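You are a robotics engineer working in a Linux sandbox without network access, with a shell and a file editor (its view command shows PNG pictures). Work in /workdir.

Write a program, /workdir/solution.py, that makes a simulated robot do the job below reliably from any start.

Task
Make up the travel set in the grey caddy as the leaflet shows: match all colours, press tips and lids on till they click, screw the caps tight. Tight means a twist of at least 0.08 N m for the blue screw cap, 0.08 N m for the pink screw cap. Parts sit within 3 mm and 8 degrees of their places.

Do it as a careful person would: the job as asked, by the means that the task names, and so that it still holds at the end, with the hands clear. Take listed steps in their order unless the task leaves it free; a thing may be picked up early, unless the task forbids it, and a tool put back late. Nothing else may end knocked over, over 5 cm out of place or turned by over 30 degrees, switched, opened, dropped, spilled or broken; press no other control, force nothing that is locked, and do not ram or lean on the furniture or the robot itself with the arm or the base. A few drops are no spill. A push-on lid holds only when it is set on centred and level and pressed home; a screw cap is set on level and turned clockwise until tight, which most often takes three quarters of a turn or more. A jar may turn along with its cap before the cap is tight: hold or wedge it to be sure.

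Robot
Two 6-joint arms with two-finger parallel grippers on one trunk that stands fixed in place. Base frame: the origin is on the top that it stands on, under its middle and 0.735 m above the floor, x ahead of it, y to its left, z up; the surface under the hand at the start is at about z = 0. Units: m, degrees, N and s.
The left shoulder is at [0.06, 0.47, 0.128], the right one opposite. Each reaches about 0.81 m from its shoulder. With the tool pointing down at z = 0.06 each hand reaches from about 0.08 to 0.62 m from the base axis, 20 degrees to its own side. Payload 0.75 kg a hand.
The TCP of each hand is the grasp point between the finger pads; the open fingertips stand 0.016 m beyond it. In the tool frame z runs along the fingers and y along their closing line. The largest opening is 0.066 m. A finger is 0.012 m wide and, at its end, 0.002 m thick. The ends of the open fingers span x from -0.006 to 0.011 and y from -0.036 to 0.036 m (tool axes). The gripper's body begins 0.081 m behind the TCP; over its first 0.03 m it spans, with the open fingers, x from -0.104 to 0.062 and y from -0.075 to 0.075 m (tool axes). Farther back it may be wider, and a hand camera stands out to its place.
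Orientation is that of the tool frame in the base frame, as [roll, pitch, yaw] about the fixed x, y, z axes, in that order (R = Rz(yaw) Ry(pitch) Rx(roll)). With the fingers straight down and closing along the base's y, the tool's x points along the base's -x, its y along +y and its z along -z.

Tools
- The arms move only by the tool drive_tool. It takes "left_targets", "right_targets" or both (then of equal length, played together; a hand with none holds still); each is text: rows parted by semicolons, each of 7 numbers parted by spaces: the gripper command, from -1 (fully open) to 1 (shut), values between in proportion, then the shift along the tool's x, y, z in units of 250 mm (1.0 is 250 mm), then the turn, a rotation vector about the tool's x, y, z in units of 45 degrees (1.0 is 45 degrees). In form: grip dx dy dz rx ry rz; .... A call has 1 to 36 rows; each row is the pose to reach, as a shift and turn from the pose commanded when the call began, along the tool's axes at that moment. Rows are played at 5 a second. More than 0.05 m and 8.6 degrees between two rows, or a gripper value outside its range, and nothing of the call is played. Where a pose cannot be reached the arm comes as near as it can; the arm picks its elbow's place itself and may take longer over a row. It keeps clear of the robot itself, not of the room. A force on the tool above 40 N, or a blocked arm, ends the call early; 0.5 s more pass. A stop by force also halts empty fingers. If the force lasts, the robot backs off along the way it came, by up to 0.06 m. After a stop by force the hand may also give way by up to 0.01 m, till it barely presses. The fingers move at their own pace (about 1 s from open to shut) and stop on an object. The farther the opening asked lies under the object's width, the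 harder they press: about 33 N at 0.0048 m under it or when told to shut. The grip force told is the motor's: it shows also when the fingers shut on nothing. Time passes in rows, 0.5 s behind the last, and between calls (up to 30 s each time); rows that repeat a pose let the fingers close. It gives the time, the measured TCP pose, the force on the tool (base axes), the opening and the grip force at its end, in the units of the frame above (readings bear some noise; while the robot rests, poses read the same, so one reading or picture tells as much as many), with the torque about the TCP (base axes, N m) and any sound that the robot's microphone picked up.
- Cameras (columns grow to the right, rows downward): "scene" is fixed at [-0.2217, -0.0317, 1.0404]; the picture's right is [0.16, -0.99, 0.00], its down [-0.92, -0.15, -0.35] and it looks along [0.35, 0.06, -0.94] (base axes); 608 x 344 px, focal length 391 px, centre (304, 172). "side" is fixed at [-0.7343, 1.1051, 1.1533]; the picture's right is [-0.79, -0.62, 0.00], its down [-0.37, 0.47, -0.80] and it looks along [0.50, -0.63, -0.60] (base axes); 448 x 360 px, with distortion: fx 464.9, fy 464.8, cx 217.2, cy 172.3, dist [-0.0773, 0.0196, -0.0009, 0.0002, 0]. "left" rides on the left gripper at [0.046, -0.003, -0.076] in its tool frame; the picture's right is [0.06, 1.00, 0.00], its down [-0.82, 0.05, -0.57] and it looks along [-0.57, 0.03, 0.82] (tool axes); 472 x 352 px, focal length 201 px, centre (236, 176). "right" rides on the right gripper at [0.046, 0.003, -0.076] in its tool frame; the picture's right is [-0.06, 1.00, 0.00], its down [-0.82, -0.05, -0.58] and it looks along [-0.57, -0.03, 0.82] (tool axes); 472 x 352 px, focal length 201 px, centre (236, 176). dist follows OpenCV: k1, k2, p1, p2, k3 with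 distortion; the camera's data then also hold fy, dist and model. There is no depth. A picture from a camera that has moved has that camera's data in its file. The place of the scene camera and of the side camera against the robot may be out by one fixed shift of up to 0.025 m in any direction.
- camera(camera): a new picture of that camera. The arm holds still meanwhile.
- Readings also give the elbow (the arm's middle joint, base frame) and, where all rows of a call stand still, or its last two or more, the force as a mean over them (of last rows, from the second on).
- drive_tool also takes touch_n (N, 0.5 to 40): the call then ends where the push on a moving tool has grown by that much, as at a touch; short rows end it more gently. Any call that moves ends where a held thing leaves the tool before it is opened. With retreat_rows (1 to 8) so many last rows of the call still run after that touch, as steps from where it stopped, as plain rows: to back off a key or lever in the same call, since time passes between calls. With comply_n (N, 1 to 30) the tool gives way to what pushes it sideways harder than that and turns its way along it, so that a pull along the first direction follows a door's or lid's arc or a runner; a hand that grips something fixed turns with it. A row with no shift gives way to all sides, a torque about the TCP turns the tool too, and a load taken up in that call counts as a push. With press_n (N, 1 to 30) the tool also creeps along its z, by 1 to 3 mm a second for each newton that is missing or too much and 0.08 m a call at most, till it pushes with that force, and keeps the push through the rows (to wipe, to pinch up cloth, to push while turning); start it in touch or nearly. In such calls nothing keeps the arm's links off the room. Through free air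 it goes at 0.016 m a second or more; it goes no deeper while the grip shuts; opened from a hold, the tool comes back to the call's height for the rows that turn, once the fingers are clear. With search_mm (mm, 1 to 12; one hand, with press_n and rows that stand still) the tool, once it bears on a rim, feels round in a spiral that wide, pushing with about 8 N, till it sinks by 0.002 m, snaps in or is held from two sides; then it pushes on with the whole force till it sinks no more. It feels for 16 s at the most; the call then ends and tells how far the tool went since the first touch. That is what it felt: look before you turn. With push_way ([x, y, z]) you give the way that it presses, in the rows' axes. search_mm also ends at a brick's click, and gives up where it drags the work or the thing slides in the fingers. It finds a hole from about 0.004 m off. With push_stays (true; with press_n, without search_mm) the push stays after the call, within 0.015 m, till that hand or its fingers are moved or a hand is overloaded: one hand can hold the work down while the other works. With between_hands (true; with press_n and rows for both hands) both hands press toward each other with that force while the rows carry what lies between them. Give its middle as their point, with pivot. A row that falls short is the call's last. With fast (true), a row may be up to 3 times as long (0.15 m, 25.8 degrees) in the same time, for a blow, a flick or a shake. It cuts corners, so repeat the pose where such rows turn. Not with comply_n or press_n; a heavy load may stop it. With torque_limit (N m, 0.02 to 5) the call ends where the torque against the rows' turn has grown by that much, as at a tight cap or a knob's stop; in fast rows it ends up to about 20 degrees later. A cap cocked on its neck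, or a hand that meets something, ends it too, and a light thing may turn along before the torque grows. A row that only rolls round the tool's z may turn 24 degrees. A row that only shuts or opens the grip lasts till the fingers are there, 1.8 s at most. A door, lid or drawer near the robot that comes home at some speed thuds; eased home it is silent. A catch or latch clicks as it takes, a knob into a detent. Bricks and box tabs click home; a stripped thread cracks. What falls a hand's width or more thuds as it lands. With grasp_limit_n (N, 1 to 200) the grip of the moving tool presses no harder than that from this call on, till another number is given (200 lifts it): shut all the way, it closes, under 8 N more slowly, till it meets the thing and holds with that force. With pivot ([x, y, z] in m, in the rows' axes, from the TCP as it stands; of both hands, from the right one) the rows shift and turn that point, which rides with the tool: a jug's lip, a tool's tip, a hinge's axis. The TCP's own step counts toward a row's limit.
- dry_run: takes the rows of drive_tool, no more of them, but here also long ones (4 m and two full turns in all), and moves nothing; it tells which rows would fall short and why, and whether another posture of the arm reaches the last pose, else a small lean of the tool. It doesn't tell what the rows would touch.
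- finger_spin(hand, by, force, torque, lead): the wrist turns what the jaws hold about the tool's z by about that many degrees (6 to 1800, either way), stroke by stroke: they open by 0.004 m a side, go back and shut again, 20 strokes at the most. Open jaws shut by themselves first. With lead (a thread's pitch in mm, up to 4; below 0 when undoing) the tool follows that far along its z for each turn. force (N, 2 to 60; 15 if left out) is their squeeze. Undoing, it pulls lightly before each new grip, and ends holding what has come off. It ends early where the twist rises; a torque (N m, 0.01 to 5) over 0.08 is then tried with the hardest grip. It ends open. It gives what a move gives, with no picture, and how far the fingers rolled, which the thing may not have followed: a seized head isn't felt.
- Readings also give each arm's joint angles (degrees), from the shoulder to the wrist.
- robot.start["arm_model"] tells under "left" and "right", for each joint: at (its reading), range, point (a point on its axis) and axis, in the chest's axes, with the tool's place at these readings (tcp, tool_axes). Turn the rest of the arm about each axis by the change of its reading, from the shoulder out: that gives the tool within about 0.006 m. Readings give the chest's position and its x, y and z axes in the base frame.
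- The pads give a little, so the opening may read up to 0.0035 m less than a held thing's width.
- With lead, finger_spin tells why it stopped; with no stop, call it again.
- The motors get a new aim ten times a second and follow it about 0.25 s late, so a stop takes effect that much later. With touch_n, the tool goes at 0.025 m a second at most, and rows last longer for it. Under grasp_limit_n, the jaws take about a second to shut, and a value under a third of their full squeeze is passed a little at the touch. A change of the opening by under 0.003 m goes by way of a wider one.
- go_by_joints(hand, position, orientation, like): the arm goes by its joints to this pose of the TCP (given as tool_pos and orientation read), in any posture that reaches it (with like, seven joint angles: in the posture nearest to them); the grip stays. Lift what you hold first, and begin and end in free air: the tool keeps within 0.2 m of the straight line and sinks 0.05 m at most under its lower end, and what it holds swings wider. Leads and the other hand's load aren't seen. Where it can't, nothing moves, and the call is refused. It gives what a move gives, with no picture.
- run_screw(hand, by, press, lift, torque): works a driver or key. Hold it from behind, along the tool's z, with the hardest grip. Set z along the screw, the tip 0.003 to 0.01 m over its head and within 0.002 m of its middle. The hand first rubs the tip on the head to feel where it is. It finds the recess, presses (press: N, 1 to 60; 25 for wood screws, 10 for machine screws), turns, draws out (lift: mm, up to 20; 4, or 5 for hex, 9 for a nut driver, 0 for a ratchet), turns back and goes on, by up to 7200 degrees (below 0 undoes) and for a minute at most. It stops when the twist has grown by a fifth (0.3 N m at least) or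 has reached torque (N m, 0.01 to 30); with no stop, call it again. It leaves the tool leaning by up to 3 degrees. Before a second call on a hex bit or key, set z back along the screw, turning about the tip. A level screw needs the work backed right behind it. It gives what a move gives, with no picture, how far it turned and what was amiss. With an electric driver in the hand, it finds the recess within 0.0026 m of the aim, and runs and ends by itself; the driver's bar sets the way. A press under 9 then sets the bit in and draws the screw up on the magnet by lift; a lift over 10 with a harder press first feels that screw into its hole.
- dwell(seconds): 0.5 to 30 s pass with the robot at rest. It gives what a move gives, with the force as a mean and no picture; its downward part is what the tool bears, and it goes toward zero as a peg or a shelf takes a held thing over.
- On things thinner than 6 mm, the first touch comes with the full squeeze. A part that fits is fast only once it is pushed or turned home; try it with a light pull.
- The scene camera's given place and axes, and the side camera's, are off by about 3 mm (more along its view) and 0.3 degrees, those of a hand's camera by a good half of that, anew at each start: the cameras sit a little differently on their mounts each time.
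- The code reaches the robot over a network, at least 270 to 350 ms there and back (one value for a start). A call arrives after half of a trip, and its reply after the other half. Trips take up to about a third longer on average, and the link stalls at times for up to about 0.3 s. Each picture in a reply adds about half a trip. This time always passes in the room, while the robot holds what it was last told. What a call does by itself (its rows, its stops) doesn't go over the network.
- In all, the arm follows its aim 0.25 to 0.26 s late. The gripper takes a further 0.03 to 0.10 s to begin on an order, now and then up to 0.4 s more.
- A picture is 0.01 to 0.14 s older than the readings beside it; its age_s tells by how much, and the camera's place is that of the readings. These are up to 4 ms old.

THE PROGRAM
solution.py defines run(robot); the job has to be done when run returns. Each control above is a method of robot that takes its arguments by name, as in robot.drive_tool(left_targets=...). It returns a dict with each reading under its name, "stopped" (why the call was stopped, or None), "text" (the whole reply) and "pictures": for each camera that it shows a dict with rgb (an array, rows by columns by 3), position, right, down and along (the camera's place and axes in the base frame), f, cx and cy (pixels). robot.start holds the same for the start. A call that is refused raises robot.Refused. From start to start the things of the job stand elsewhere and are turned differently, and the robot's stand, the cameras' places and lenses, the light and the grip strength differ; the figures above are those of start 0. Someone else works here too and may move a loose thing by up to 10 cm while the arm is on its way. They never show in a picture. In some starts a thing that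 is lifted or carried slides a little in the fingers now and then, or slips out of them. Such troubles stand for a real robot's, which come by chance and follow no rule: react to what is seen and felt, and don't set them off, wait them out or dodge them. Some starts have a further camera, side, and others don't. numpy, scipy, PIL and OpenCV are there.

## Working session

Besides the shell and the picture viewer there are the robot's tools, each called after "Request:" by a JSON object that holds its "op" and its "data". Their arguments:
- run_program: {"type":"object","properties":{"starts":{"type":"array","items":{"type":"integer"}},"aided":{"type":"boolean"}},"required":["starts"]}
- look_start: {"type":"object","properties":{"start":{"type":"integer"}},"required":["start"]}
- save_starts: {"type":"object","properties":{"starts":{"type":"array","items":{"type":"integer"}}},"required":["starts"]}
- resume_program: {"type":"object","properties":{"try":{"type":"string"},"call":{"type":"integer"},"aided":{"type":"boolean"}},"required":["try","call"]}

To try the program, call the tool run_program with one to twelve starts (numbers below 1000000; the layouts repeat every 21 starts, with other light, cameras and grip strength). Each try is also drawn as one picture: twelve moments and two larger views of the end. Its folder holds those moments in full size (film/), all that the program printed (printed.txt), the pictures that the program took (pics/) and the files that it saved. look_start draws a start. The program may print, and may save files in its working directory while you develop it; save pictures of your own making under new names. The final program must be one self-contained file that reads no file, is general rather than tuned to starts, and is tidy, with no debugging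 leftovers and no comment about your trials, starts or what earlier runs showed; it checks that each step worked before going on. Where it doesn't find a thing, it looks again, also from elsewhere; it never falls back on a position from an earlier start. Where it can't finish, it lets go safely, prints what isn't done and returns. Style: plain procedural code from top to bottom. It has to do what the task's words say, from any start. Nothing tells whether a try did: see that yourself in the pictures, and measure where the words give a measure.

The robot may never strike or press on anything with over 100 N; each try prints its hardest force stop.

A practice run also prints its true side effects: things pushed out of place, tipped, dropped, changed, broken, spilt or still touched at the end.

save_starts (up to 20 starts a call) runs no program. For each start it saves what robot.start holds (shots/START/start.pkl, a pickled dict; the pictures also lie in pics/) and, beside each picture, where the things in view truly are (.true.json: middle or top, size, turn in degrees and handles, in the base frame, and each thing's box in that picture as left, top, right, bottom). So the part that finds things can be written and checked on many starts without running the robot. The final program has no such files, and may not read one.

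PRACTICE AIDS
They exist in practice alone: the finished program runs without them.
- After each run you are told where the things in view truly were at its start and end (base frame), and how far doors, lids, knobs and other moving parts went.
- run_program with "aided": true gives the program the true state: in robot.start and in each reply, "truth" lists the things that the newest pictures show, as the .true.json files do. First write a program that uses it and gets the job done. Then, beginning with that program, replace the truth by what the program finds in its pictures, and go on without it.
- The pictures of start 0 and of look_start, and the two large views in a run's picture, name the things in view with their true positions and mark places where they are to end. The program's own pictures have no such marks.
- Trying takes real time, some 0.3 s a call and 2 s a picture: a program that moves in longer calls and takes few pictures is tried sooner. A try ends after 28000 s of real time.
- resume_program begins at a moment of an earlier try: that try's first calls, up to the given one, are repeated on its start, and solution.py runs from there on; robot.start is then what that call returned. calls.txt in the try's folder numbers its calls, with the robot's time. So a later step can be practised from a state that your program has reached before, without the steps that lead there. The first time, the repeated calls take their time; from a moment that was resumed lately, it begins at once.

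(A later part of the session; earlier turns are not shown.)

```bash
cd /workdir && ls && wc -l src/*.py dev/*.py && cat build.sh && cat src/1_geom.py src/2_shapes.py
```

```text
__pycache__
build.sh
crop.py
dev
mont.py
pics
runs
shots
solution.py
src
start0
t1.py
t10.py
t11.py
t12.py
t13.py
t14.py
t15.py
t16.py
t17.py
t18.py
t19.py
t2.py
t20.py
t21.py
t22.py
t23.py
t24.py
t25.py
t26.py
t27.py
t28.py
t29.py
t3.py
t30.py
t31.py
t32.py
t33.py
t34.py
t35.py
t36.py
t37.py
t4.py
t5.py
t6.py
t7.py
t8.py
t9.py
truth.py
v
  156 src/1_geom.py
  189 src/2_shapes.py
  260 src/3_move.py
  184 src/4_see.py
   93 src/5_find.py
   94 src/6_plan.py
  201 src/7_handle.py
   40 src/9_run.py
   28 dev/aid.py
   96 dev/cadfit.py
   59 dev/collect1.py
   44 dev/dims.py
   31 dev/errfit.py
   62 dev/exp2.py
   40 dev/kin.py
   10 dev/last.py
   79 dev/off.py
   42 dev/rec.py
   13 dev/topdown.py
   37 dev/x1.py
   20 dev/x2.py
   33 dev/x_body.py
   40 dev/x_close.py
 1851 total
#!/bin/bash
# usage: build.sh [extra files]  -> solution.py
cd /workdir; cat src/[0-9]_*.py "$@" > solution.py; python -m py_compile solution.py && wc -l solution.py
"""Makes up the lens travel set in its caddy.

Poses are 4 x 4 matrices in the base frame, in metres; the tables of shapes are in millimetres.
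"""
import cv2
import numpy as np
from scipy.optimize import least_squares
from scipy.spatial.transform import Rotation

MM = 0.001
DEG = np.pi / 180
X, Y, Z = 0, 1, 2


# ---------------------------------------------------------------- poses

def pose(rotation=np.eye(3), position=(0, 0, 0)):
    rotation, position = np.asarray(rotation, float), np.asarray(position, float)
    result = np.zeros(np.broadcast_shapes(rotation.shape[:-2], position.shape[:-1]) + (4, 4))
    result[..., :3, :3] = rotation
    result[..., :3, 3] = position
    result[..., 3, 3] = 1
    return result


def shift(x=0, y=0, z=0):
    return pose(position=np.stack(np.broadcast_arrays(x, y, z), -1))


def turn(axis, angle):
    result = pose(position=np.zeros(np.shape(angle) + (3,)))
    i, j = (axis + 1) % 3, (axis + 2) % 3
    result[..., i, i] = result[..., j, j] = np.cos(angle)
    result[..., j, i] = np.sin(angle)
    result[..., i, j] = -np.sin(angle)
    return result


def inverse(frame):
    back = np.swapaxes(frame[..., :3, :3], -1, -2)
    return pose(back, -(back @ frame[..., :3, 3:])[..., 0])


def rotated(frame, vectors):
    return np.asarray(vectors, float) @ np.swapaxes(frame[..., :3, :3], -1, -2)


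def mapped(frame, points):
    origin = frame[..., :3, 3]
    return rotated(frame, points) + (origin if np.ndim(points) == 1 else origin[..., None, :])


def nudged(frame, step):
    """The frame shifted by step[:3] and turned about its origin by step[3:], in the outer axes."""
    step = np.asarray(step, float)
    spin = Rotation.from_rotvec(step[..., 3:].reshape(-1, 3)).as_matrix().reshape(step.shape[:-1] + (3, 3))
    return pose(spin @ frame[..., :3, :3], frame[..., :3, 3] + step[..., :3])


def offset(frame, base):
    """The step that nudges base into frame."""
    spin = Rotation.from_matrix(frame[:3, :3] @ base[:3, :3].T).as_rotvec()
    return np.r_[frame[:3, 3] - base[:3, 3], spin]


def length(vectors):
    return np.linalg.norm(vectors, axis=-1)


def unit(vectors):
    return vectors / (length(vectors)[..., None] + 1e-12)


def lean(frame):
    return np.arccos(np.clip(frame[..., 2, 2], -1, 1))


def heading(frame):
    return np.arctan2(frame[..., 1, 0] - frame[..., 0, 1], frame[..., 0, 0] + frame[..., 1, 1])


def upright(frame):
    return pose(position=frame[:3, 3]) @ turn(Z, heading(frame))


def pointing_down(x, y, z, yaw, pitch=0, roll=0):
    return shift(x, y, z) @ turn(Z, yaw * DEG) @ turn(Y, pitch * DEG) @ turn(X, roll * DEG) @ turn(Y, np.pi)


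# ---------------------------------------------------------------- arms

HANDS = ('left', 'right')
SIDE = {'left': 1.0, 'right': -1.0}
SHOULDER = {hand: np.array([0.06, 0.47 * SIDE[hand], 0.128]) for hand in HANDS}
ELBOW, FOREARM, HAND_LENGTH = (0.05955, 0.3), 0.3, 0.1998
JOINT_RANGE = np.array([[-170, -95, 14, -120, 10, -171], [170, 66, 172, 120, 123, 171]]) * DEG
TOOL_SKEW = -0.0008


def links(hand, q):
    """Frames of the upper arm, forearm, forearm end, wrist and tool."""
    q, sense = np.asarray(q, float), -SIDE[hand]
    upper = shift(*SHOULDER[hand]) @ turn(Z, sense * q[..., 0]) @ turn(Y, q[..., 1])
    fore = upper @ shift(ELBOW[0], 0, ELBOW[1]) @ turn(Y, q[..., 2])
    end = fore @ shift(z=FOREARM) @ turn(Z, sense * q[..., 3])
    wrist = end @ turn(Y, q[..., 4])
    tool = wrist @ turn(Z, sense * (q[..., 5] - TOOL_SKEW)) @ shift(z=HAND_LENGTH) @ turn(Y, TOOL_SKEW)
    return upper, fore, end, wrist, tool


def forward(hand, q):
    return links(hand, q)[4]


def backward(hand, tool):
    """Joint angles for a tool pose; NaN where it is out of reach."""
    sense = -SIDE[hand]
    wrist = tool @ turn(Y, -TOOL_SKEW) @ shift(z=-HAND_LENGTH)
    at = wrist[..., :3, 3] - SHOULDER[hand]
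    bearing, radius = np.arctan2(at[..., 1], at[..., 0]), length(at[..., :2])
    upper, crook = np.hypot(*ELBOW), np.arctan2(*ELBOW)
    cosine = (length(at) ** 2 - upper ** 2 - FOREARM ** 2) / (2 * upper * FOREARM)
    bend = np.arccos(np.where(abs(cosine) <= 1, cosine, np.nan))
    q1 = np.arctan2(radius, at[..., 2]) - np.arctan2(FOREARM * np.sin(bend), upper + FOREARM * cosine) - crook
    rest = inverse(turn(Z, bearing) @ turn(Y, q1 + bend + crook)) @ wrist
    return np.stack([sense * bearing, q1, bend + crook, sense * np.arctan2(rest[..., 1, 2], rest[..., 0, 2]),
                     lean(rest), sense * np.arctan2(rest[..., 2, 1], -rest[..., 2, 0]) + TOOL_SKEW], -1)


def within_range(q, spare=0.0):
    return np.all((q >= JOINT_RANGE[0] + spare) & (q <= JOINT_RANGE[1] - spare), -1)


def joint_axes(hand, q):
    """Axis of each joint and a point on it."""
    upper, fore, end, wrist, _ = links(hand, q)
    sense = -SIDE[hand]
    axes = [np.broadcast_to([0, 0, sense], upper.shape[:-2] + (3,)), upper[..., :3, 1], fore[..., :3, 1],
            sense * fore[..., :3, 2], wrist[..., :3, 1], sense * wrist[..., :3, 2]]
    return np.stack(axes, -2), np.stack([f[..., :3, 3] for f in (upper, upper, fore, end, end, end)], -2)


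def jacobian(hand, q, point):
    axes, origins = joint_axes(hand, q)
    return np.vstack([np.cross(axes, point - origins).T, axes.T])


def weight_torques(hand, q):
    upper, fore, _, wrist, tool = links(hand, q)
    axes, origins = joint_axes(hand, q)
    torques = np.zeros(np.shape(q))
    for mass, frame, centre, last in ((0.8, upper, (0.04, 0, 0.204), 1), (0.74, fore, (0, 0, 0.18), 2),
                                      (0.12, wrist, (0, 0, 0.045), 4), (0.68, tool, (-0.02, 0, -0.1), 5)):
        moments = np.cross(mapped(frame, centre)[..., None, :] - origins, [0, 0, -9.81 * mass])
        torques += (moments * axes).sum(-1) * (np.arange(6) <= last)
    return torques


# ---------------------------------------------------------------- shapes

# How an edge shows: the mix of red, green and blue that is higher on its inner side (none: any step in brightness).
EDGE_MIX = {'blue': (-1, 0, 1), 'pink': (0.8, -1.2, 0.4), 'green': (-0.7, 1.2, -0.5), 'yellow': (0.5, 0.6, -1.1),
            'wood': (1, 0, -1), 'white': (0.3, 0.3, 0.4), 'dark': (-0.35, -0.35, -0.35), 'any': (0, 0, 0)}


def piece(profile, colour=None, core=(0, 0), at=(0, 0), marks=None, solid=True, hull=True):
    """A body swept round a rounded rectangle, whose straight sides have the half lengths core.

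    The profile lists (corner radius, height[, share of the core]), outward along the bottom, up, and inward over
    the top. Its outline shows in colour; marks tells how the rims at some points of the profile show.
    """
    profile = np.array([(*point, 1)[:3] for point in profile], float)
    marks = marks or {}
    blocks = [(*at, *np.multiply(core, max(a[2], b[2]) if a[2] == b[2] else (a[2] + b[2]) / 2), a[0], b[0], a[1], b[1])
              for a, b in zip(profile, profile[1:]) if solid and b[1] > a[1]]
    if not colour and not marks:
        return {'blocks': np.reshape(blocks, (-1, 8)) * MM}
    spacing = max(3.0, max(core) / 9)
    rings, ring_marks = [], []
    for k, (a, b) in enumerate(zip(profile, profile[1:])):
        span = np.hypot(b[0] - a[0] + (b[2] - a[2]) * max(core), b[1] - a[1])
        cuts = int(np.ceil(span / spacing)) if colour else 1
        rings += [a + (b - a) * i / cuts for i in range(cuts)]
        ring_marks += [marks.get(k, '')] + [''] * (cuts - 1)
    rings = np.array(rings + [profile[-1]])
    arc = 4 if max(core) else 8 if profile[:, 0].max() > 4.5 else 4
    anchors, rays = [], []
    for quarter, signs in enumerate(((1, 1), (-1, 1), (-1, -1), (1, -1))):
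        corner, following = np.multiply(core, signs), np.multiply(core, (-signs[1], signs[0]))
        cuts = int(np.ceil(length(following - corner) / spacing))
        anchors += [corner] * arc + [corner + (following - corner) * i / cuts for i in range(cuts)]
        rays += [(quarter + i / arc) * np.pi / 2 for i in range(arc)] + [(quarter + 1) * np.pi / 2] * cuts
    rays = np.stack([np.cos(rays), np.sin(rays), np.zeros(len(rays))], -1)
    grid = np.c_[anchors, np.zeros(len(rays))] * rings[:, 2, None, None] + rays * rings[:, 0, None, None] * (1 + 0.2 / arc ** 2)
    grid = (grid + np.c_[np.tile(at, (len(rings), 1)), rings[:, 1]][:, None]) * MM
    ahead = np.roll(grid, -1, 1)
    areas = np.cross(ahead[1:] - grid[:-1], grid[1:] - ahead[:-1]) / 2
    normals = unit(areas)
    count, outlined = len(rays), bool(colour and hull)
    rim_mix = np.repeat(np.array([EDGE_MIX[mark or colour or 'any'] for mark in ring_marks[1:]], float)[:, None], count, 1)
    rim_convex = (normals[:-1] * unit(grid[2:] - grid[1:-1])).sum(-1) < -0.02
    rim_rule = np.where(np.array(ring_marks[1:])[:, None] != '', 2, rim_convex * outlined)
    before = np.roll(normals, 1, 1)
    side_rule = ((before * unit((ahead - grid)[1:] + (ahead - grid)[:-1])).sum(-1) < -0.02) * outlined
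    rims = [(grid + ahead)[1:-1] / 2, (ahead - grid)[1:-1], normals[:-1], normals[1:],
            np.broadcast_to(rays, rim_mix.shape), rim_mix, rim_rule[..., None]]
    sides = [(grid[1:] + grid[:-1]) / 2, grid[1:] - grid[:-1], normals, before, normals,
             np.broadcast_to(EDGE_MIX[colour or 'any'], normals.shape), side_rule[..., None]]
    edges = np.vstack([np.concatenate(columns, -1).reshape(-1, 19) for columns in (rims, sides)])
    edges = edges[(edges[:, 18] > 0) & (length(edges[:, 3:6]) > 1e-5)]
    skin = np.concatenate([(grid[1:] + grid[:-1] + ahead[1:] + ahead[:-1]) / 4, areas], -1).reshape(-1, 6)
    return {'blocks': np.reshape(blocks, (-1, 8)) * MM, 'edges': edges, 'colour': colour,
            'skin': skin[length(skin[:, 3:]) > 1e-9]}


def slab(width, depth, bottom, top, radius=0.5, at=(0, 0), **looks):
    return piece([(0, bottom, 0), (radius, bottom), (radius, top), (0, top, 0)],
                 core=(width / 2 - radius, depth / 2 - radius), at=at, **looks)


def post(radius, bottom, top, at=(0, 0), **looks):
    return slab(2 * radius, 2 * radius, bottom, top, radius, at, **looks)


def patch(width, depth, radius, height, at, mark):
    """A painted patch, or the mouth of a pocket, on a level face."""
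    return piece([(radius + 0.4, height), (radius, height), (radius - 0.4, height)],
                 core=(width / 2 - radius, depth / 2 - radius), at=at, marks={1: mark}, solid=False)


def shape(*pieces):
    """Blocks (what is solid), edges (what a fit follows) and skin (what shows in a colour) of a thing."""
    blocks = np.vstack([p['blocks'] for p in pieces])
    reach = blocks[:, 2:4] + blocks[:, 4:6].max(1, keepdims=True)
    low = np.r_[(blocks[:, :2] - reach).min(0), blocks[:, 6].min()]
    high = np.r_[(blocks[:, :2] + reach).max(0), blocks[:, 7].max()]
    result = {'blocks': blocks, 'centre': (low + high) / 2, 'half': (high - low) / 2, 'skin': {},
              'edges': np.vstack([p.get('edges', np.zeros((0, 19))) for p in pieces])}
    for colour in {p.get('colour') for p in pieces} - {None}:
        faces = np.vstack([p['skin'] for p in pieces if p.get('colour') == colour])
        total = np.cumsum(length(faces[:, 3:]))
        picks = faces[np.searchsorted(total, np.sort(np.arange(1, 241) * 0.6180339 % 1) * total[-1])]
        result['skin'][colour] = np.c_[picks[:, :3], unit(picks[:, 3:]) * total[-1] / len(picks)]
    return result


CADDY_TOP, BOARD_TOP = 28, 8
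POCKETS = {'blue bottle': (-56, 24), 'pink bottle': (-2, 24), 'case': (-29, -26), 'mirror': (52, 26),
           'applicator': (52, -24)}
DOTS = {'blue': (-56, 45, 4), 'pink': (-2, 45, 4), 'white': (-71, -26, 3.5), 'green': (13, -26, 3.5)}
WELLS = {'green lid': (18, 0), 'white lid': (-18, 0)}

SHAPES = {
    'table': shape(slab(3000, 3000, -100, 0)),
    'wall': shape(slab(3000, 200, 0, 1500)),
    'mast foot': shape(post(52, 0, 36), post(43, 36, 75), post(30, 75, 112)),
    'mast': shape(post(26, 0, 490), post(95, 520, 690, (75, 0))),
    'left base': shape(slab(228, 216, 0, 84, 97, (-3, 0)), post(53, 84, 165), slab(220, 190, 0, 84, 70, (-90, 0))),
    'leaflet': shape(slab(424, 304, -160, 0, at=(0, 150))),
    'caddy': shape(slab(170, 104, 0, CADDY_TOP, 8, marks={2: 'any'}),
                   patch(26.7, 26.7, 2, CADDY_TOP, POCKETS['blue bottle'], 'dark'),
                   patch(26.7, 26.7, 2, CADDY_TOP, POCKETS['pink bottle'], 'dark'),
                   patch(71, 33, 2, CADDY_TOP, POCKETS['case'], 'dark'),
                   patch(48.8, 4.7, 1, CADDY_TOP, POCKETS['mirror'], 'dark'),
                   patch(13, 13, 6.5, CADDY_TOP, POCKETS['applicator'], 'dark'),
                   *[patch(2 * r, 2 * r, r, CADDY_TOP, (x, y), colour) for colour, (x, y, r) in DOTS.items()]),
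    'left board': shape(slab(190, 200, 0, BOARD_TOP, colour='wood'), post(9, 8, 20, (0, 65)),
                        post(9, 8, 14, (0, 0)), post(9, 8, 14, (0, -65))),
    'right board': shape(slab(170, 200, 0, BOARD_TOP, colour='wood'), slab(52, 16, 8, 22, at=(0, 66)),
                         slab(10, 25, 8, 13, at=(8, -64)), slab(10, 25, 8, 13, at=(-36, -64))),
    'case': shape(slab(70, 32, 0, 8, 6, marks={2: 'any'}),
                  *[piece([(11.8, 8), (11.8, 17), (10, 17), (10, 9)], name.split()[0], at=at) for name, at in WELLS.items()]),
    'mirror': shape(slab(48, 4, 0, 58, colour='dark')),
    'applicator': shape(piece([(0, 0), (5.9, 0), (5.9, 43.2), (2.8, 50), (2.8, 55), (5.5, 59.7), (0, 59.7)], 'yellow')),
}
SHAPES['right base'] = SHAPES['left base']
for _colour in ('blue', 'pink'):
    SHAPES[_colour + ' bottle'] = shape(
        piece([(0, 0, 0), (3.9, 0), (4.9, 1), (4.9, 46.3), (7.8, 54, 0), (7.8, 66, 0), (4.6, 66, 0), (4.6, 62, 0)], _colour,
              core=(8, 8), marks={6: 'dark'}))
    SHAPES[_colour + ' tip'] = shape(
        piece([(0, 0), (3.6, 0), (4.3, 1), (4.3, 7), (7.1, 7), (7.1, 9.5), (5.2, 9.5), (4.6, 17.5), (1.6, 24), (0, 24)], _colour))
    SHAPES[_colour + ' cap'] = shape(piece([(8.5, 3), (8.5, 0), (11.4, 0), (11.4, 30.7), (0, 30.7)], _colour, marks={1: 'dark'}))
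for _colour in ('green', 'white'):
    SHAPES[_colour + ' lid'] = shape(post(14.5, 0, 11.5, colour=_colour))

FURNITURE = {
    'table': pose(), 'wall': shift(0, -0.695, 0), 'mast foot': pose(), 'mast': shift(0, 0, 0.105) @ turn(Y, -19 * DEG),
    'left base': shift(*SHOULDER['left'][:2], 0), 'right base': shift(*SHOULDER['right'][:2], 0),
}
LEAFLET_PANEL = shift(0, -0.0965, 0) @ turn(X, 62 * DEG)

# Where things stand now.
place = {}


def depth_outside(name, frame, points):
    """Signed distance of the points from a thing's blocks."""
    blocks = SHAPES[name]['blocks']
    local = mapped(inverse(frame), points)[..., None, :]
    dx, dy = (abs(local[..., k] - blocks[:, k]) - blocks[:, 2 + k] for k in (X, Y))
    up = np.clip((local[..., Z] - blocks[:, 6]) / (blocks[:, 7] - blocks[:, 6]), 0, 1)
    side = np.hypot(np.maximum(dx, 0), np.maximum(dy, 0)) + np.minimum(np.maximum(dx, dy), 0)
    side -= blocks[:, 4] + (blocks[:, 5] - blocks[:, 4]) * up
    dz = np.maximum(blocks[:, 6] - local[..., Z], local[..., Z] - blocks[:, 7])
    return (np.hypot(np.maximum(side, 0), np.maximum(dz, 0)) + np.minimum(np.maximum(side, dz), 0)).min(-1)


def distance(points, things, limit):
    """Distance of the points from the nearest of the things, up to the limit."""
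    flat = points.reshape(-1, 3)
    result = np.full(len(flat), limit)
    low, high = flat.min(0, initial=9), flat.max(0, initial=-9)
    for name, frame in things.items():
        middle = mapped(frame, SHAPES[name]['centre'])
        half = abs(frame[:3, :3]) @ SHAPES[name]['half'] + limit
        if (middle - half > high).any() or (middle + half < low).any():
            continue
        near = np.flatnonzero(abs(flat[:, Z] - middle[Z]) < half[Z])
        near = near[(abs(flat[near, Y] - middle[Y]) < half[Y]) & (abs(flat[near, X] - middle[X]) < half[X])]
        result[near] = np.minimum(result[near], depth_outside(name, frame, flat[near]))
    return result.reshape(points.shape[:-1])


def all_but(*names):
    return {name: frame for name, frame in place.items() if name not in names}


def finger_balls():
    """Balls (x, y beyond the pad, z, radius) that fill one finger."""
    balls = [(x, 20, -70, 14) for x in (-9, 9)]
    for back in (1, 4, 8, 13, 20, 28, 38, 50, 61):
        inner, outer = 0.09 * back, np.interp(back, (0, 10, 31, 50, 66), (2, 6.5, 15, 19, 21))
        radius = (outer - inner) / 2
        balls += [(x, inner + radius, 16 - back, radius)
                  for x in np.linspace(-2.5 - 0.36 * back + radius, 7.5 + 0.38 * back - radius, 4)]
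    return np.array(balls) * MM


FINGER_BALLS = finger_balls()
HAND_BALLS = np.array([(x, y, -92, 16) for x in (-9, 9) for y in (-63, -42, -21, 0, 21, 42, 63)]
                      + [(x, y, z, 23) for x, z in ((-86, -116), (-66, -126)) for y in (-9, 9)]
                      + [(48, 0, -78, 16), (-42, 0, -130, 18), (-6, 0, -120, 36), (0, 0, -160, 40), (0, 0, -200, 42)]) * MM
UPPER_BALLS = np.array([(0, 0, z, 32) for z in (80, 130, 180, 230)] + [(x, y, 298, 42) for x in (10, 60) for y in (-24, 24)]) * MM
FORE_BALLS = np.array([(0, 0, z, 42) for z in (50, 100, 150, 200, 250)]) * MM
```

```bash
cd /workdir && cat src/3_move.py src/4_see.py
```

```text
# ---------------------------------------------------------------- moving

OPEN = 0.066
STIFFNESS = np.array([43, 250, 230, 10, 55, 10.0])
FRICTION_BAND = np.array([0.3, 0.6, 0.38, 0.12, 0.12, 0.4]) * DEG
FLEX = np.array([0, -0.01, -0.06, -0.17, -0.17, 0]) * DEG

# Per hand: q (joints as read), aim (joints as commanded), width, error and flex (true joints less those read),
# base (the arm's shift on its stand), mount (the camera on the tool), part (what it holds) and hold (that part's pose in the tool frame).
arms = {}
session = {}


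class Trouble(Exception):
    """A step cannot go on as planned."""


def true_joints(hand, q):
    return q + arms[hand]['error'] + arms[hand]['flex'] * weight_torques(hand, q)


def tool_pose(hand, q=None):
    return arms[hand]['base'] @ forward(hand, true_joints(hand, arms[hand]['q'] if q is None else q))


def joints_for(hand, tool):
    """The readings at which the tool truly has this pose."""
    q = backward(hand, inverse(arms[hand]['base']) @ tool) - arms[hand]['error']
    return q - arms[hand]['flex'] * weight_torques(hand, q)


def read_pose(reply, hand):
    return pose(Rotation.from_euler('xyz', reply[hand + '_orientation'], degrees=True).as_matrix(), reply[hand + '_tool_pos'])


def note(reply):
    for hand in HANDS:
        arm = arms[hand]
        q = backward(hand, read_pose(reply, hand))
        coarse = np.delete(reply[hand + '_joint angles'], 2) * DEG
        arm['q'] = q if (abs(q - coarse) < 2 * DEG).all() else coarse
        arm['width'] = reply[hand + '_grip_width']
        arm['sure'] &= not reply['stopped']
        if arm['part']:
            place[arm['part']] = tool_pose(hand) @ arm['hold']
    session['heard'] += [line for line in reply['text'].splitlines() if line.startswith('heard')]
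    return reply


def resting_aim(hand, q, way):
    """The command that brings the soft joints to rest at q when they come along the given way."""
    sag = (np.array([0, -0.7, 0.55, 0, 0, 0]) + [0, 0.235, 0, 0, 0, 0] * weight_torques(hand, q)) * DEG
    return q - sag + arms[hand]['bias'] + FRICTION_BAND * np.clip(way / (0.03 * DEG), -1, 1)


def renew_aim(hand):
    """Rows count from the commanded pose; where that is not surely known, it is set anew."""
    arm = arms[hand]
    arm['bias'] = np.zeros(6)
    arm['aim'] = resting_aim(hand, arm['q'], 0)
    tool = forward(hand, arm['aim'])
    try:
        note(session['robot'].go_by_joints(hand=hand, position=tool[:3, 3].tolist(), like=np.insert(arm['q'] / DEG, 2, 0).tolist(),
                                           orientation=Rotation.from_matrix(tool[:3, :3]).as_euler('xyz', degrees=True).tolist()))
        arm['sure'] = True
    except session['robot'].Refused:
        pass


def as_rows(hand, start, aims, openings):
    steps = inverse(forward(hand, start)) @ forward(hand, aims)
    grips = np.clip(1 - 2 * np.broadcast_to(openings, len(aims)) / OPEN, -1, 1)
    rows = np.c_[grips, steps[:, :3, 3] / 0.25, Rotation.from_matrix(steps[:, :3, :3]).as_rotvec(degrees=True) / 45]
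    return ';'.join(' '.join('%.6f' % value for value in row) for row in rows)


def play(hand, aims, opening=None, **options):
    """Drives the hand through these commands, one a row; gives the last reply."""
    arm = arms[hand]
    if opening is not None:
        arm['opening'] = opening
    if not np.isfinite(aims).all():
        raise Trouble('the %s arm cannot reach there' % hand)
    for first in range(0, len(aims), 36):
        batch = np.array(aims[first:first + 36])
        reply = note(session['robot'].drive_tool(**{hand + '_targets': as_rows(hand, arm['aim'], batch, arm['opening'])}, **options))
        arm['aim'] = batch[-1]
        if reply['stopped'] or 'out of reach' in reply['text']:
            arm.update(aim=resting_aim(hand, arm['q'], 0), sure=False)
            raise Trouble('the %s arm was stopped: %s' % (hand, reply['stopped'] or 'out of reach'))
    return reply


def stay(hand, rows=2, opening=None, **options):
    return play(hand, [arms[hand]['aim']] * rows, opening, **options)


def rows_along(hand, corners, stride, swing):
    """Commands along straight joint moves, with the tool's steps under stride and swing, easing into each corner."""
    aims = []
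    for a, b in zip(corners, corners[1:]):
        share = np.linspace(0, 1, 41)
        tools = forward(hand, a + (b - a) * share[:, None])
        turns = Rotation.from_matrix(np.swapaxes(tools[:-1, :3, :3], 1, 2) @ tools[1:, :3, :3]).magnitude()
        effort = np.maximum(length(np.diff(tools[:, :3, 3], axis=0)) / stride, turns / swing)
        effort = np.r_[0, np.cumsum(np.maximum(effort, abs(b - a).max() / 40 / (1.5 * swing)) + 1e-9)]
        count = int(np.ceil(effort[-1] + 0.2))
        marks = np.r_[np.arange(1, count + 1) / count * max(effort[-1] - 0.2, 0.8 * effort[-1]), effort[-1]]
        aims += list(a + (b - a) * np.interp(marks, effort, share)[:, None])
    return aims


def body_balls(hand, q, opening):
    """Centres and radii of balls that fill the arm; the fingers' come first."""
    upper, fore, _, _, tool = (arms[hand]['base'] @ frame for frame in links(hand, true_joints(hand, q)))
    finger = FINGER_BALLS + [0, opening / 2, 0, 0]
    groups = ((tool, np.vstack([finger, finger * [1, -1, 1, 1], HAND_BALLS])), (fore, FORE_BALLS), (upper, UPPER_BALLS))
    return (np.concatenate([mapped(frame, balls[:, :3]) for frame, balls in groups], -2),
            np.concatenate([balls[:, 3] for _, balls in groups]))


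def outline_points(name):
    return np.vstack(list(SHAPES[name]['skin'].values()) + [SHAPES[name]['edges'][::6, :6]])[::5, :3]


def other_hand(hand):
    return HANDS[1 - HANDS.index(hand)]


def clearance(hand, q, opening, things, load=None, limit=0.03, other_q=None):
    """Least gap, up to the limit, that the arm and its load (name, pose in the tool) leave at each row of q.

    Given the other arm's joints, the robot itself counts too.
    """
    q = np.atleast_2d(q)
    centres, radii = body_balls(hand, q, opening)
    own = hand + ' base'
    small, on_hand = radii < 0.02, 2 * len(FINGER_BALLS) + len(HAND_BALLS)
    others = {name: frame for name, frame in things.items() if name != own}
    gaps = [distance(centres[:, group], others, limit + radii[group].max()) - radii[group] for group in (small, ~small)]
    if other_q is not None:
        gaps.append(distance(centres[:, :on_hand], {own: place[own]}, limit + 0.045) - radii[:on_hand])
        far_centres, far_radii = body_balls(other_hand(hand), other_q, OPEN)
        big, far_big = radii > 0.007, far_radii > 0.007
        gaps.append((length(centres[:, big, None] - far_centres[far_big]) - far_radii[far_big]).min(-1) - radii[big] - 0.02)
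        bulk = slice(on_hand - len(HAND_BALLS), on_hand - 2)
        gaps.append((length(centres[:, bulk, None] - centres[:, None, -len(UPPER_BALLS):]) - UPPER_BALLS[:, 3]).min(-1) - radii[bulk])
    if load:
        gaps.append(distance(mapped(tool_pose(hand, q) @ load[1], outline_points(load[0])), things, limit))
    return np.minimum(np.hstack(gaps).min(1), limit)


def load_of(hand):
    return (arms[hand]['part'], arms[hand]['hold']) if arms[hand]['part'] else None


def plan_path(hand, start, goal, opening):
    """Corners of a free way in joint space, or None."""
    load, things, other_q = load_of(hand), all_but(arms[hand]['part']), arms[other_hand(hand)]['q']
    ends = np.array([start, goal])
    end_gaps = clearance(hand, ends, opening, things, load, other_q=other_q)
    if end_gaps[1] < 0:
        return None
    end_points = tool_pose(hand, ends)[:, :3, 3]

    def free(a, b, margin):
        count = int(np.ceil((abs(b - a) * [0.5, 0.55, 0.45, 0.25, 0.25, 0.12]).sum() / 0.015)) + 1
        q = np.linspace(a, b, count + 1)
        away = length(tool_pose(hand, q)[:, None, :3, 3] - end_points)
        needed = np.minimum(margin, (end_gaps - 0.003 + 0.12 * away).min(1))
        return (clearance(hand, q, opening, things, load, other_q=other_q) >= needed).all()

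    def raised(q, rise, back=0.0):
        tool = tool_pose(hand, q)
        inward = unit(SHOULDER[hand] - tool[:3, 3]) * [1, 1, 0]
        return joints_for(hand, shift(*(inward * back + [0, 0, rise])) @ tool)

    if free(start, goal, 0.025):
        return [start, goal]
    middle = (start + goal) / 2
    routes = [[raised(middle, rise, back)] for rise, back in ((0.05, 0), (0.1, 0.03))]
    for height, back in ((0.13, 0), (0.17, 0.02), (0.22, 0.05)):
        routes.append([raised(q, height - point[Z], back) for q, point in zip(ends, end_points) if point[Z] < height])
    rng = np.random.default_rng(0)
    for _ in range(60):
        first, second = rng.uniform(0.03, 0.14, 2)
        via = start + (goal - start) * rng.uniform(0, 1, 6) + rng.normal(0, 10 * DEG, 6) * [1, 1, 1, 0, 1, 1]
        routes.append([raised(start, first, rng.uniform(0, 0.05))] * rng.integers(2) + [raised(via, rng.uniform(0, 0.12))]
                      + [raised(goal, second, rng.uniform(0, 0.05))] * rng.integers(2))
    for margin, some in ((0.02, routes[:20]), (0.01, routes)):
        for vias in some:
            corners = [start] + vias + [goal]
            if vias and within_range(np.array(vias)).all() and all(free(a, b, margin) for a, b in zip(corners, corners[1:])):
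                return corners
    return None


def travel(hand, goal, opening=None):
    """Goes to these joint readings by a free way."""
    arm = arms[hand]
    if not arm['sure']:
        renew_aim(hand)
    width = arm['width'] if opening is None else max(opening, arm['width'])
    corners = plan_path(hand, arm['q'], goal, width) if within_range(goal) else None
    if corners is None:
        raise Trouble('there is no free way for the %s arm' % hand)
    arm['bias'] = np.zeros(6)
    aims = [arm['aim']] + [resting_aim(hand, b, b - a) for a, b in zip(corners, corners[1:])]
    play(hand, rows_along(hand, aims, 0.06 if arm['part'] else 0.075, 19 * DEG) + aims[-1:], opening, fast=True)
    arm['sure'] &= bool((abs(arm['q'] - goal) < 2.5 * DEG).all())


def follow(hand, q, opening=None, free=True):
    """Takes the joints through these readings; in free air it learns from where they come to rest."""
    arm = arms[hand]
    start = arm['q']
    ways = np.diff(np.vstack([start, q]), axis=0) * len(q)
    aims = list(resting_aim(hand, q, ways))
    arm['target'] = q[-1]
    reply = play(hand, aims + aims[-1:], opening)
    if free:
        moved = (abs(ways[-1]) > 0.03 * DEG) & (abs(q[-1] - arm['q']) < 1.5 * DEG)
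        arm['bias'] = arm['bias'] + 0.55 * moved * (q[-1] - arm['q'])
    return reply


def glide(hand, goal, speed=0.06, opening=None, free=True):
    """Moves the tool straight to the goal."""
    start = tool_pose(hand)
    step = offset(goal, start)
    count = int(np.ceil(max(length(step[:3]) / (0.2 * speed), length(step[3:]) / (5 * DEG), 1)))
    q = joints_for(hand, nudged(start, step * np.linspace(0, 1, count + 1)[:, None]))
    return follow(hand, arms[hand]['q'] + q[1:] - q[0], opening, free)


def trim(hand, goal, point, tolerance, tries=4):
    """Brings a point that rides with the tool (in the tool frame) close to its place at the goal."""
    for _ in range(tries):
        tool = tool_pose(hand)
        miss = mapped(goal, point) - mapped(tool, point)
        dbg('    trim', miss / MM, offset(goal, tool)[3:] / DEG)
        if length(miss * [1, 1, 0.5]) < tolerance and length(offset(goal, tool)[3:]) < 1.3 * DEG:
            break
        glide(hand, goal, 0.04)


def bear(hand, frame, force, rows, **options):
    """Takes the held part toward this pose, and so far beyond that it pushes there with the force; gives the push felt."""
    arm = arms[hand]
    q = joints_for(hand, frame @ inverse(arm['hold']))
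    q = q + jacobian(hand, arm['q'], frame[:3, 3])[:3].T @ force / STIFFNESS
    aims = resting_aim(hand, np.linspace(arm['target'], q, rows + 1)[[*range(1, rows + 1), rows]], 3 * (q - arm['target']) / rows)
    arm['target'] = q
    return play(hand, aims, **options)[hand + '_ft_force'][Z]


def home(hand):
    return joints_for(hand, pointing_down(0.27, 0.40 * SIDE[hand], 0.2, -20 * SIDE[hand]))


# ---------------------------------------------------------------- seeing

# A finger's outline as its hand's camera sees it: x, y beyond the pad, z.
FINGER_OUTLINE = np.array([(-1.2, 0, 15.5), (7.2, 0, 15.5), (7.2, 2, 15.5), (25.5, 19, -36), (32, 90, -49), (-13, 90, -62),
                           (-13, 8, -64), (-24, 7.5, -56), (-25, 6.7, -51)]) * MM
# Hue (degrees), its tolerance, and the least and greatest saturation of each colour.
TINTS = {'blue': (213, 22, 0.3, 1.2), 'pink': (324, 32, 0.2, 1.2), 'green': (143, 34, 0.2, 1.2),
         'yellow': (53, 11, 0.52, 1.2), 'wood': (36, 16, 0.18, 0.62)}
RAY_STEPS = np.r_[1:10, np.geomspace(10.5, 260, 24)] * MM


def camera_pose(picture):
    u, _, v = np.linalg.svd(np.array([picture['right'], picture['down'], picture['along']], float).T)
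    return pose(u @ v, picture['position'])


def camera_of(view):
    return tool_pose(view['hand'], view['q']) @ arms[view['hand']]['mount']


def pixels(view, local):
    return local[..., :2] / np.maximum(local[..., 2:], 1e-3) * view['focal'] + view['middle']


def sample(image, at, outside=0, method=cv2.INTER_LINEAR):
    """The image's values at these pixels."""
    flat = np.clip(at, -99, 9999).reshape(-1, 2).astype(np.float32)
    padded = np.vstack([flat, np.zeros((-len(flat) % 512 + 512, 2), np.float32)]).reshape(-1, 512, 2)
    values = cv2.remap(image, padded, None, method, borderValue=(outside,) * 4)
    return values.reshape(-1, *image.shape[2:])[:len(flat)].reshape(at.shape[:-1] + image.shape[2:])


def prepare(view):
    """Works out all that follows from the picture and the present calibration."""
    arm = arms[view['hand']]
    view['camera'] = camera_of(view)
    view['tool'] = tool_pose(view['hand'], view['q'])
    view['rgb'] = np.minimum(view['raw'] * arm['balance'], 255).astype(np.float32)
    fingers = np.zeros(view['rgb'].shape[:2], np.uint8)
    for side in (1, -1):
        outline = (FINGER_OUTLINE + [0, view['width'] / 2, 0]) * [1, side, 1]
        cv2.fillPoly(fingers, [np.round(pixels(view, mapped(inverse(arm['mount']), outline))).astype(np.int32)], 1)
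    rim = cv2.dilate(fingers, np.ones((19, 19), np.uint8)) * (view['raw'].max(2) < 70)
    view['fingers'] = cv2.dilate(np.maximum(cv2.erode(fingers, np.ones((3, 3), np.uint8)), rim), np.ones((3, 3), np.uint8))
    view['tones'] = {}
    return view


def joints_in_picture(view):
    """The joint readings at the moment of the picture; the arm may have crept since its last reply."""
    arm = arms[view['hand']]
    if 'camera shift' not in arm:
        return view['q']
    return backward(view['hand'], inverse(arm['camera shift']) @ view['given'] @ inverse(arm['given mount']))


def look(hand):
    picture = session['robot'].camera(camera=hand)['pictures'][hand]
    arm = arms[hand]
    view = {'hand': hand, 'q': arm['q'], 'given': camera_pose(picture), 'width': arm['width'], 'raw': picture['rgb'],
            'focal': picture['f'], 'middle': np.array([picture['cx'], picture['cy']]) - 0.5}
    view['q'] = arm['q'] = joints_in_picture(view)
    if arm['part']:
        place[arm['part']] = tool_pose(hand) @ arm['hold']
    return prepare(view)


def learn_mount(hand, views):
    """A picture gives its camera's place as tool pose, mount and one fixed shift; this finds the last two."""
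    views = [view for view in views if view['hand'] == hand]
    tools, cameras = forward(hand, np.array([view['q'] for view in views])), np.array([view['given'] for view in views])
    matrix = np.vstack([np.c_[tool[:3, :3], np.eye(3)] for tool in tools] + [np.c_[np.zeros((3, 3)), 0.1 * np.eye(3)]])
    values = np.linalg.lstsq(matrix, np.r_[(cameras - tools)[:, :3, 3].ravel(), 0, 0, 0], rcond=None)[0]
    mount = pose(Rotation.from_matrix((inverse(tools) @ cameras)[:, :3, :3]).mean().as_matrix(), values[:3])
    arms[hand].update({'mount': mount, 'given mount': mount, 'camera shift': shift(*values[3:])})
    for view in views:
        view['q'] = joints_in_picture(view)


def tone(view, colour):
    """For each pixel: up to 1 where it has this colour, down to -1 where it has not."""
    if colour not in view['tones']:
        hue, saturation, value = cv2.split(cv2.cvtColor(cv2.GaussianBlur(view['rgb'], (0, 0), 0.6), cv2.COLOR_RGB2HSV))
        if colour in TINTS:
            middle, spread, least, most = TINTS[colour]
            terms = [(spread - abs((hue - middle + 180) % 360 - 180)) / 5, (saturation - least) / 0.06,
                     (most - saturation) / 0.06, (value - 35) / 15]
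        else:
            grey = (view['fingers'] == 0) & (saturation < 0.15) & (value > 80)
            grey = (grey & (value > 0.75 * np.median(np.r_[value[grey], 190]))).astype(np.float32)
            small = [cv2.GaussianBlur(image[::4, ::4], (0, 0), 12) for image in (grey * value + 0.19, grey + 0.001)]
            table = cv2.resize(small[0] / small[1], value.shape[::-1])
            terms = {'white': [np.maximum((value - 1.13 * table) / 12, np.minimum((value - 248) / 8, 0.3)), (0.2 - saturation) / 0.06],
                     'paper': [(value - 0.7 * table) / 15, (0.25 - saturation) / 0.06],
                     'dark': [(0.62 * table - value) / 15, (0.45 - saturation) / 0.1]}[colour]
        view['tones'][colour] = np.clip(np.min(terms, 0), -1, 1).astype(np.float32)
    return view['tones'][colour]


def behind_fingers(view, points, at):
    between = abs(mapped(inverse(view['tool']), points)[..., Y]) < view['width'] / 2 + 0.002
    covered = sample(view['fingers'], at, 2, cv2.INTER_NEAREST)
    return (covered == 2) | ((covered == 1) & ~between)


def hidden(view, points, things):
    """Whether one of the things stands between each point and the camera."""
    sight = view['camera'][:3, 3] - points
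    steps = np.minimum(RAY_STEPS, length(sight)[:, None])
    return (distance(points[:, None] + unit(sight)[:, None] * steps[..., None], things, 0.0) < -0.4 * MM).any(1)


def edges_in_view(name, frame, view, things):
    """The edges of a thing that should show: points on it, pixels, outward normals, colour mixes and weights."""
    edges = SHAPES[name]['edges']
    sight = mapped(inverse(frame), view['camera'][:3, 3]) - edges[:, :3]
    first, second = ((edges[:, k:k + 3] * sight).sum(1) > 0 for k in (6, 9))
    edges = edges[np.where(edges[:, 18] == 2, first | second, first != second)]
    outward = np.where(edges[:, 18:] == 2, edges[:, 12:15], unit(edges[:, 6:9] + edges[:, 9:12]))
    seen = inverse(view['camera']) @ frame
    at, ahead, out = (pixels(view, mapped(seen, edges[:, :3] + step)) for step in (0, edges[:, 3:6], outward * 1e-4))
    normals = unit((ahead - at)[:, ::-1] * [1, -1])
    normals *= np.where((normals * (out - at)).sum(1) < 0, -1, 1)[:, None]
    points = mapped(frame, edges[:, :3])
    keep = mapped(seen, edges[:, :3])[:, Z] > 0.02
    for step in (-2.5, 2.5):
        keep &= ~behind_fingers(view, points, at + step * normals)
    keep[keep] = ~hidden(view, points[keep], {**things, name: frame})
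    return edges[keep, :3], at[keep], normals[keep], edges[keep, 15:18], np.minimum(length(ahead - at)[keep] / 2, 1.5)


def find_edges(view, at, normals, mixes, reach):
    """How far along its normal each edge truly lies, and how distinct it is there."""
    steps = np.arange(-reach - 1.5, reach + 1.6, 0.5)
    line = at[:, None] + steps[:, None] * normals[:, None]
    along = normals[:, None, ::-1] * [0.7, -0.7]
    colours = sum(sample(view['rgb'], line + k * along, 0, cv2.INTER_CUBIC) for k in (-1, 0, 1)) / 3
    drops = (2 * (colours[:, 1:-3] - colours[:, 3:-1]) + colours[:, :-4] - colours[:, 4:]) / 4
    slope = np.where(mixes.any(1)[:, None], (drops * mixes[:, None]).sum(2), abs(drops.mean(2)))
    before, peak, after = slope[:, :-2], slope[:, 1:-1], slope[:, 2:]
    steps = steps[3:-3]
    merit = np.sqrt(np.clip(peak - 3, 0, 40)) * np.exp(-(steps / reach) ** 2) * (peak >= before) * (peak >= after)
    best = np.arange(len(at)), merit.argmax(1)
    fine = 0.25 * (before[best] - after[best]) / np.minimum(before[best] - 2 * peak[best] + after[best], -1e-6)
    return steps[best[1]] + np.clip(fine, -0.5, 0.5), np.clip(peak[best] / 14, 0, 1) * (merit[best] > 0)


def fit(name, expected, views, spread, pivot=None, start=None, reaches=(5, 3, 2, 1.5), things=None):
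    """Fits a thing to the edges in the views.

    It may move from the expected pose by about spread: mm along and degrees about the axes of pivot. Gives the
    pose, the share of its edges that were found, their number, and what they tell about the move.
    """
    pivot = pose(position=expected[:3, 3]) if pivot is None else pivot
    things = all_but(name) if things is None else things
    stiffness = np.diag(1 / (np.array(spread) * [MM, MM, MM, DEG, DEG, DEG]) ** 2)
    home_pose = inverse(pivot) @ expected
    move = pose() if start is None else inverse(pivot) @ start @ inverse(home_pose)
    for reach in reaches:
        found = []
        for view in views:
            points, at, normals, mixes, sizes = edges_in_view(name, pivot @ move @ home_pose, view, things)
            along, strength = find_edges(view, at, normals, mixes, reach)
            found.append((view, mapped(home_pose, points), at + along[:, None] * normals, normals, sizes, strength))
        for _ in range(3):
            information, pull, matched, total = np.zeros((6, 6)), np.zeros(6), 0.0, 1e-6
            for view, points, at, normals, sizes, strength in found:
                seen = inverse(view['camera']) @ pivot
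                levers = rotated(move, points)
                local = mapped(seen, levers + move[:3, 3])
                misses = ((pixels(view, local) - at) * normals).sum(1)
                slopes = np.c_[normals, -(normals * local[:, :2]).sum(1) / local[:, 2]] * view['focal'] / local[:, 2:]
                slopes = slopes @ seen[:3, :3]
                rows = np.c_[slopes, np.cross(levers, slopes)]
                weights = sizes * strength / (1 + (misses / (0.3 * reach)) ** 2) / 0.5 ** 2
                information += rows.T @ (rows * weights[:, None])
                pull += rows.T @ (weights * misses)
                matched += (sizes * (strength > 0.3) * (abs(misses) < 0.8)).sum()
                total += sizes.sum()
            move = nudged(move, -np.linalg.solve(information + stiffness, pull + stiffness @ offset(move, pose())))
    return {'pose': pivot @ move @ home_pose, 'share': matched / total, 'count': matched, 'information': information,
            'move': offset(move, pose()) / [MM, MM, MM, DEG, DEG, DEG]}
```

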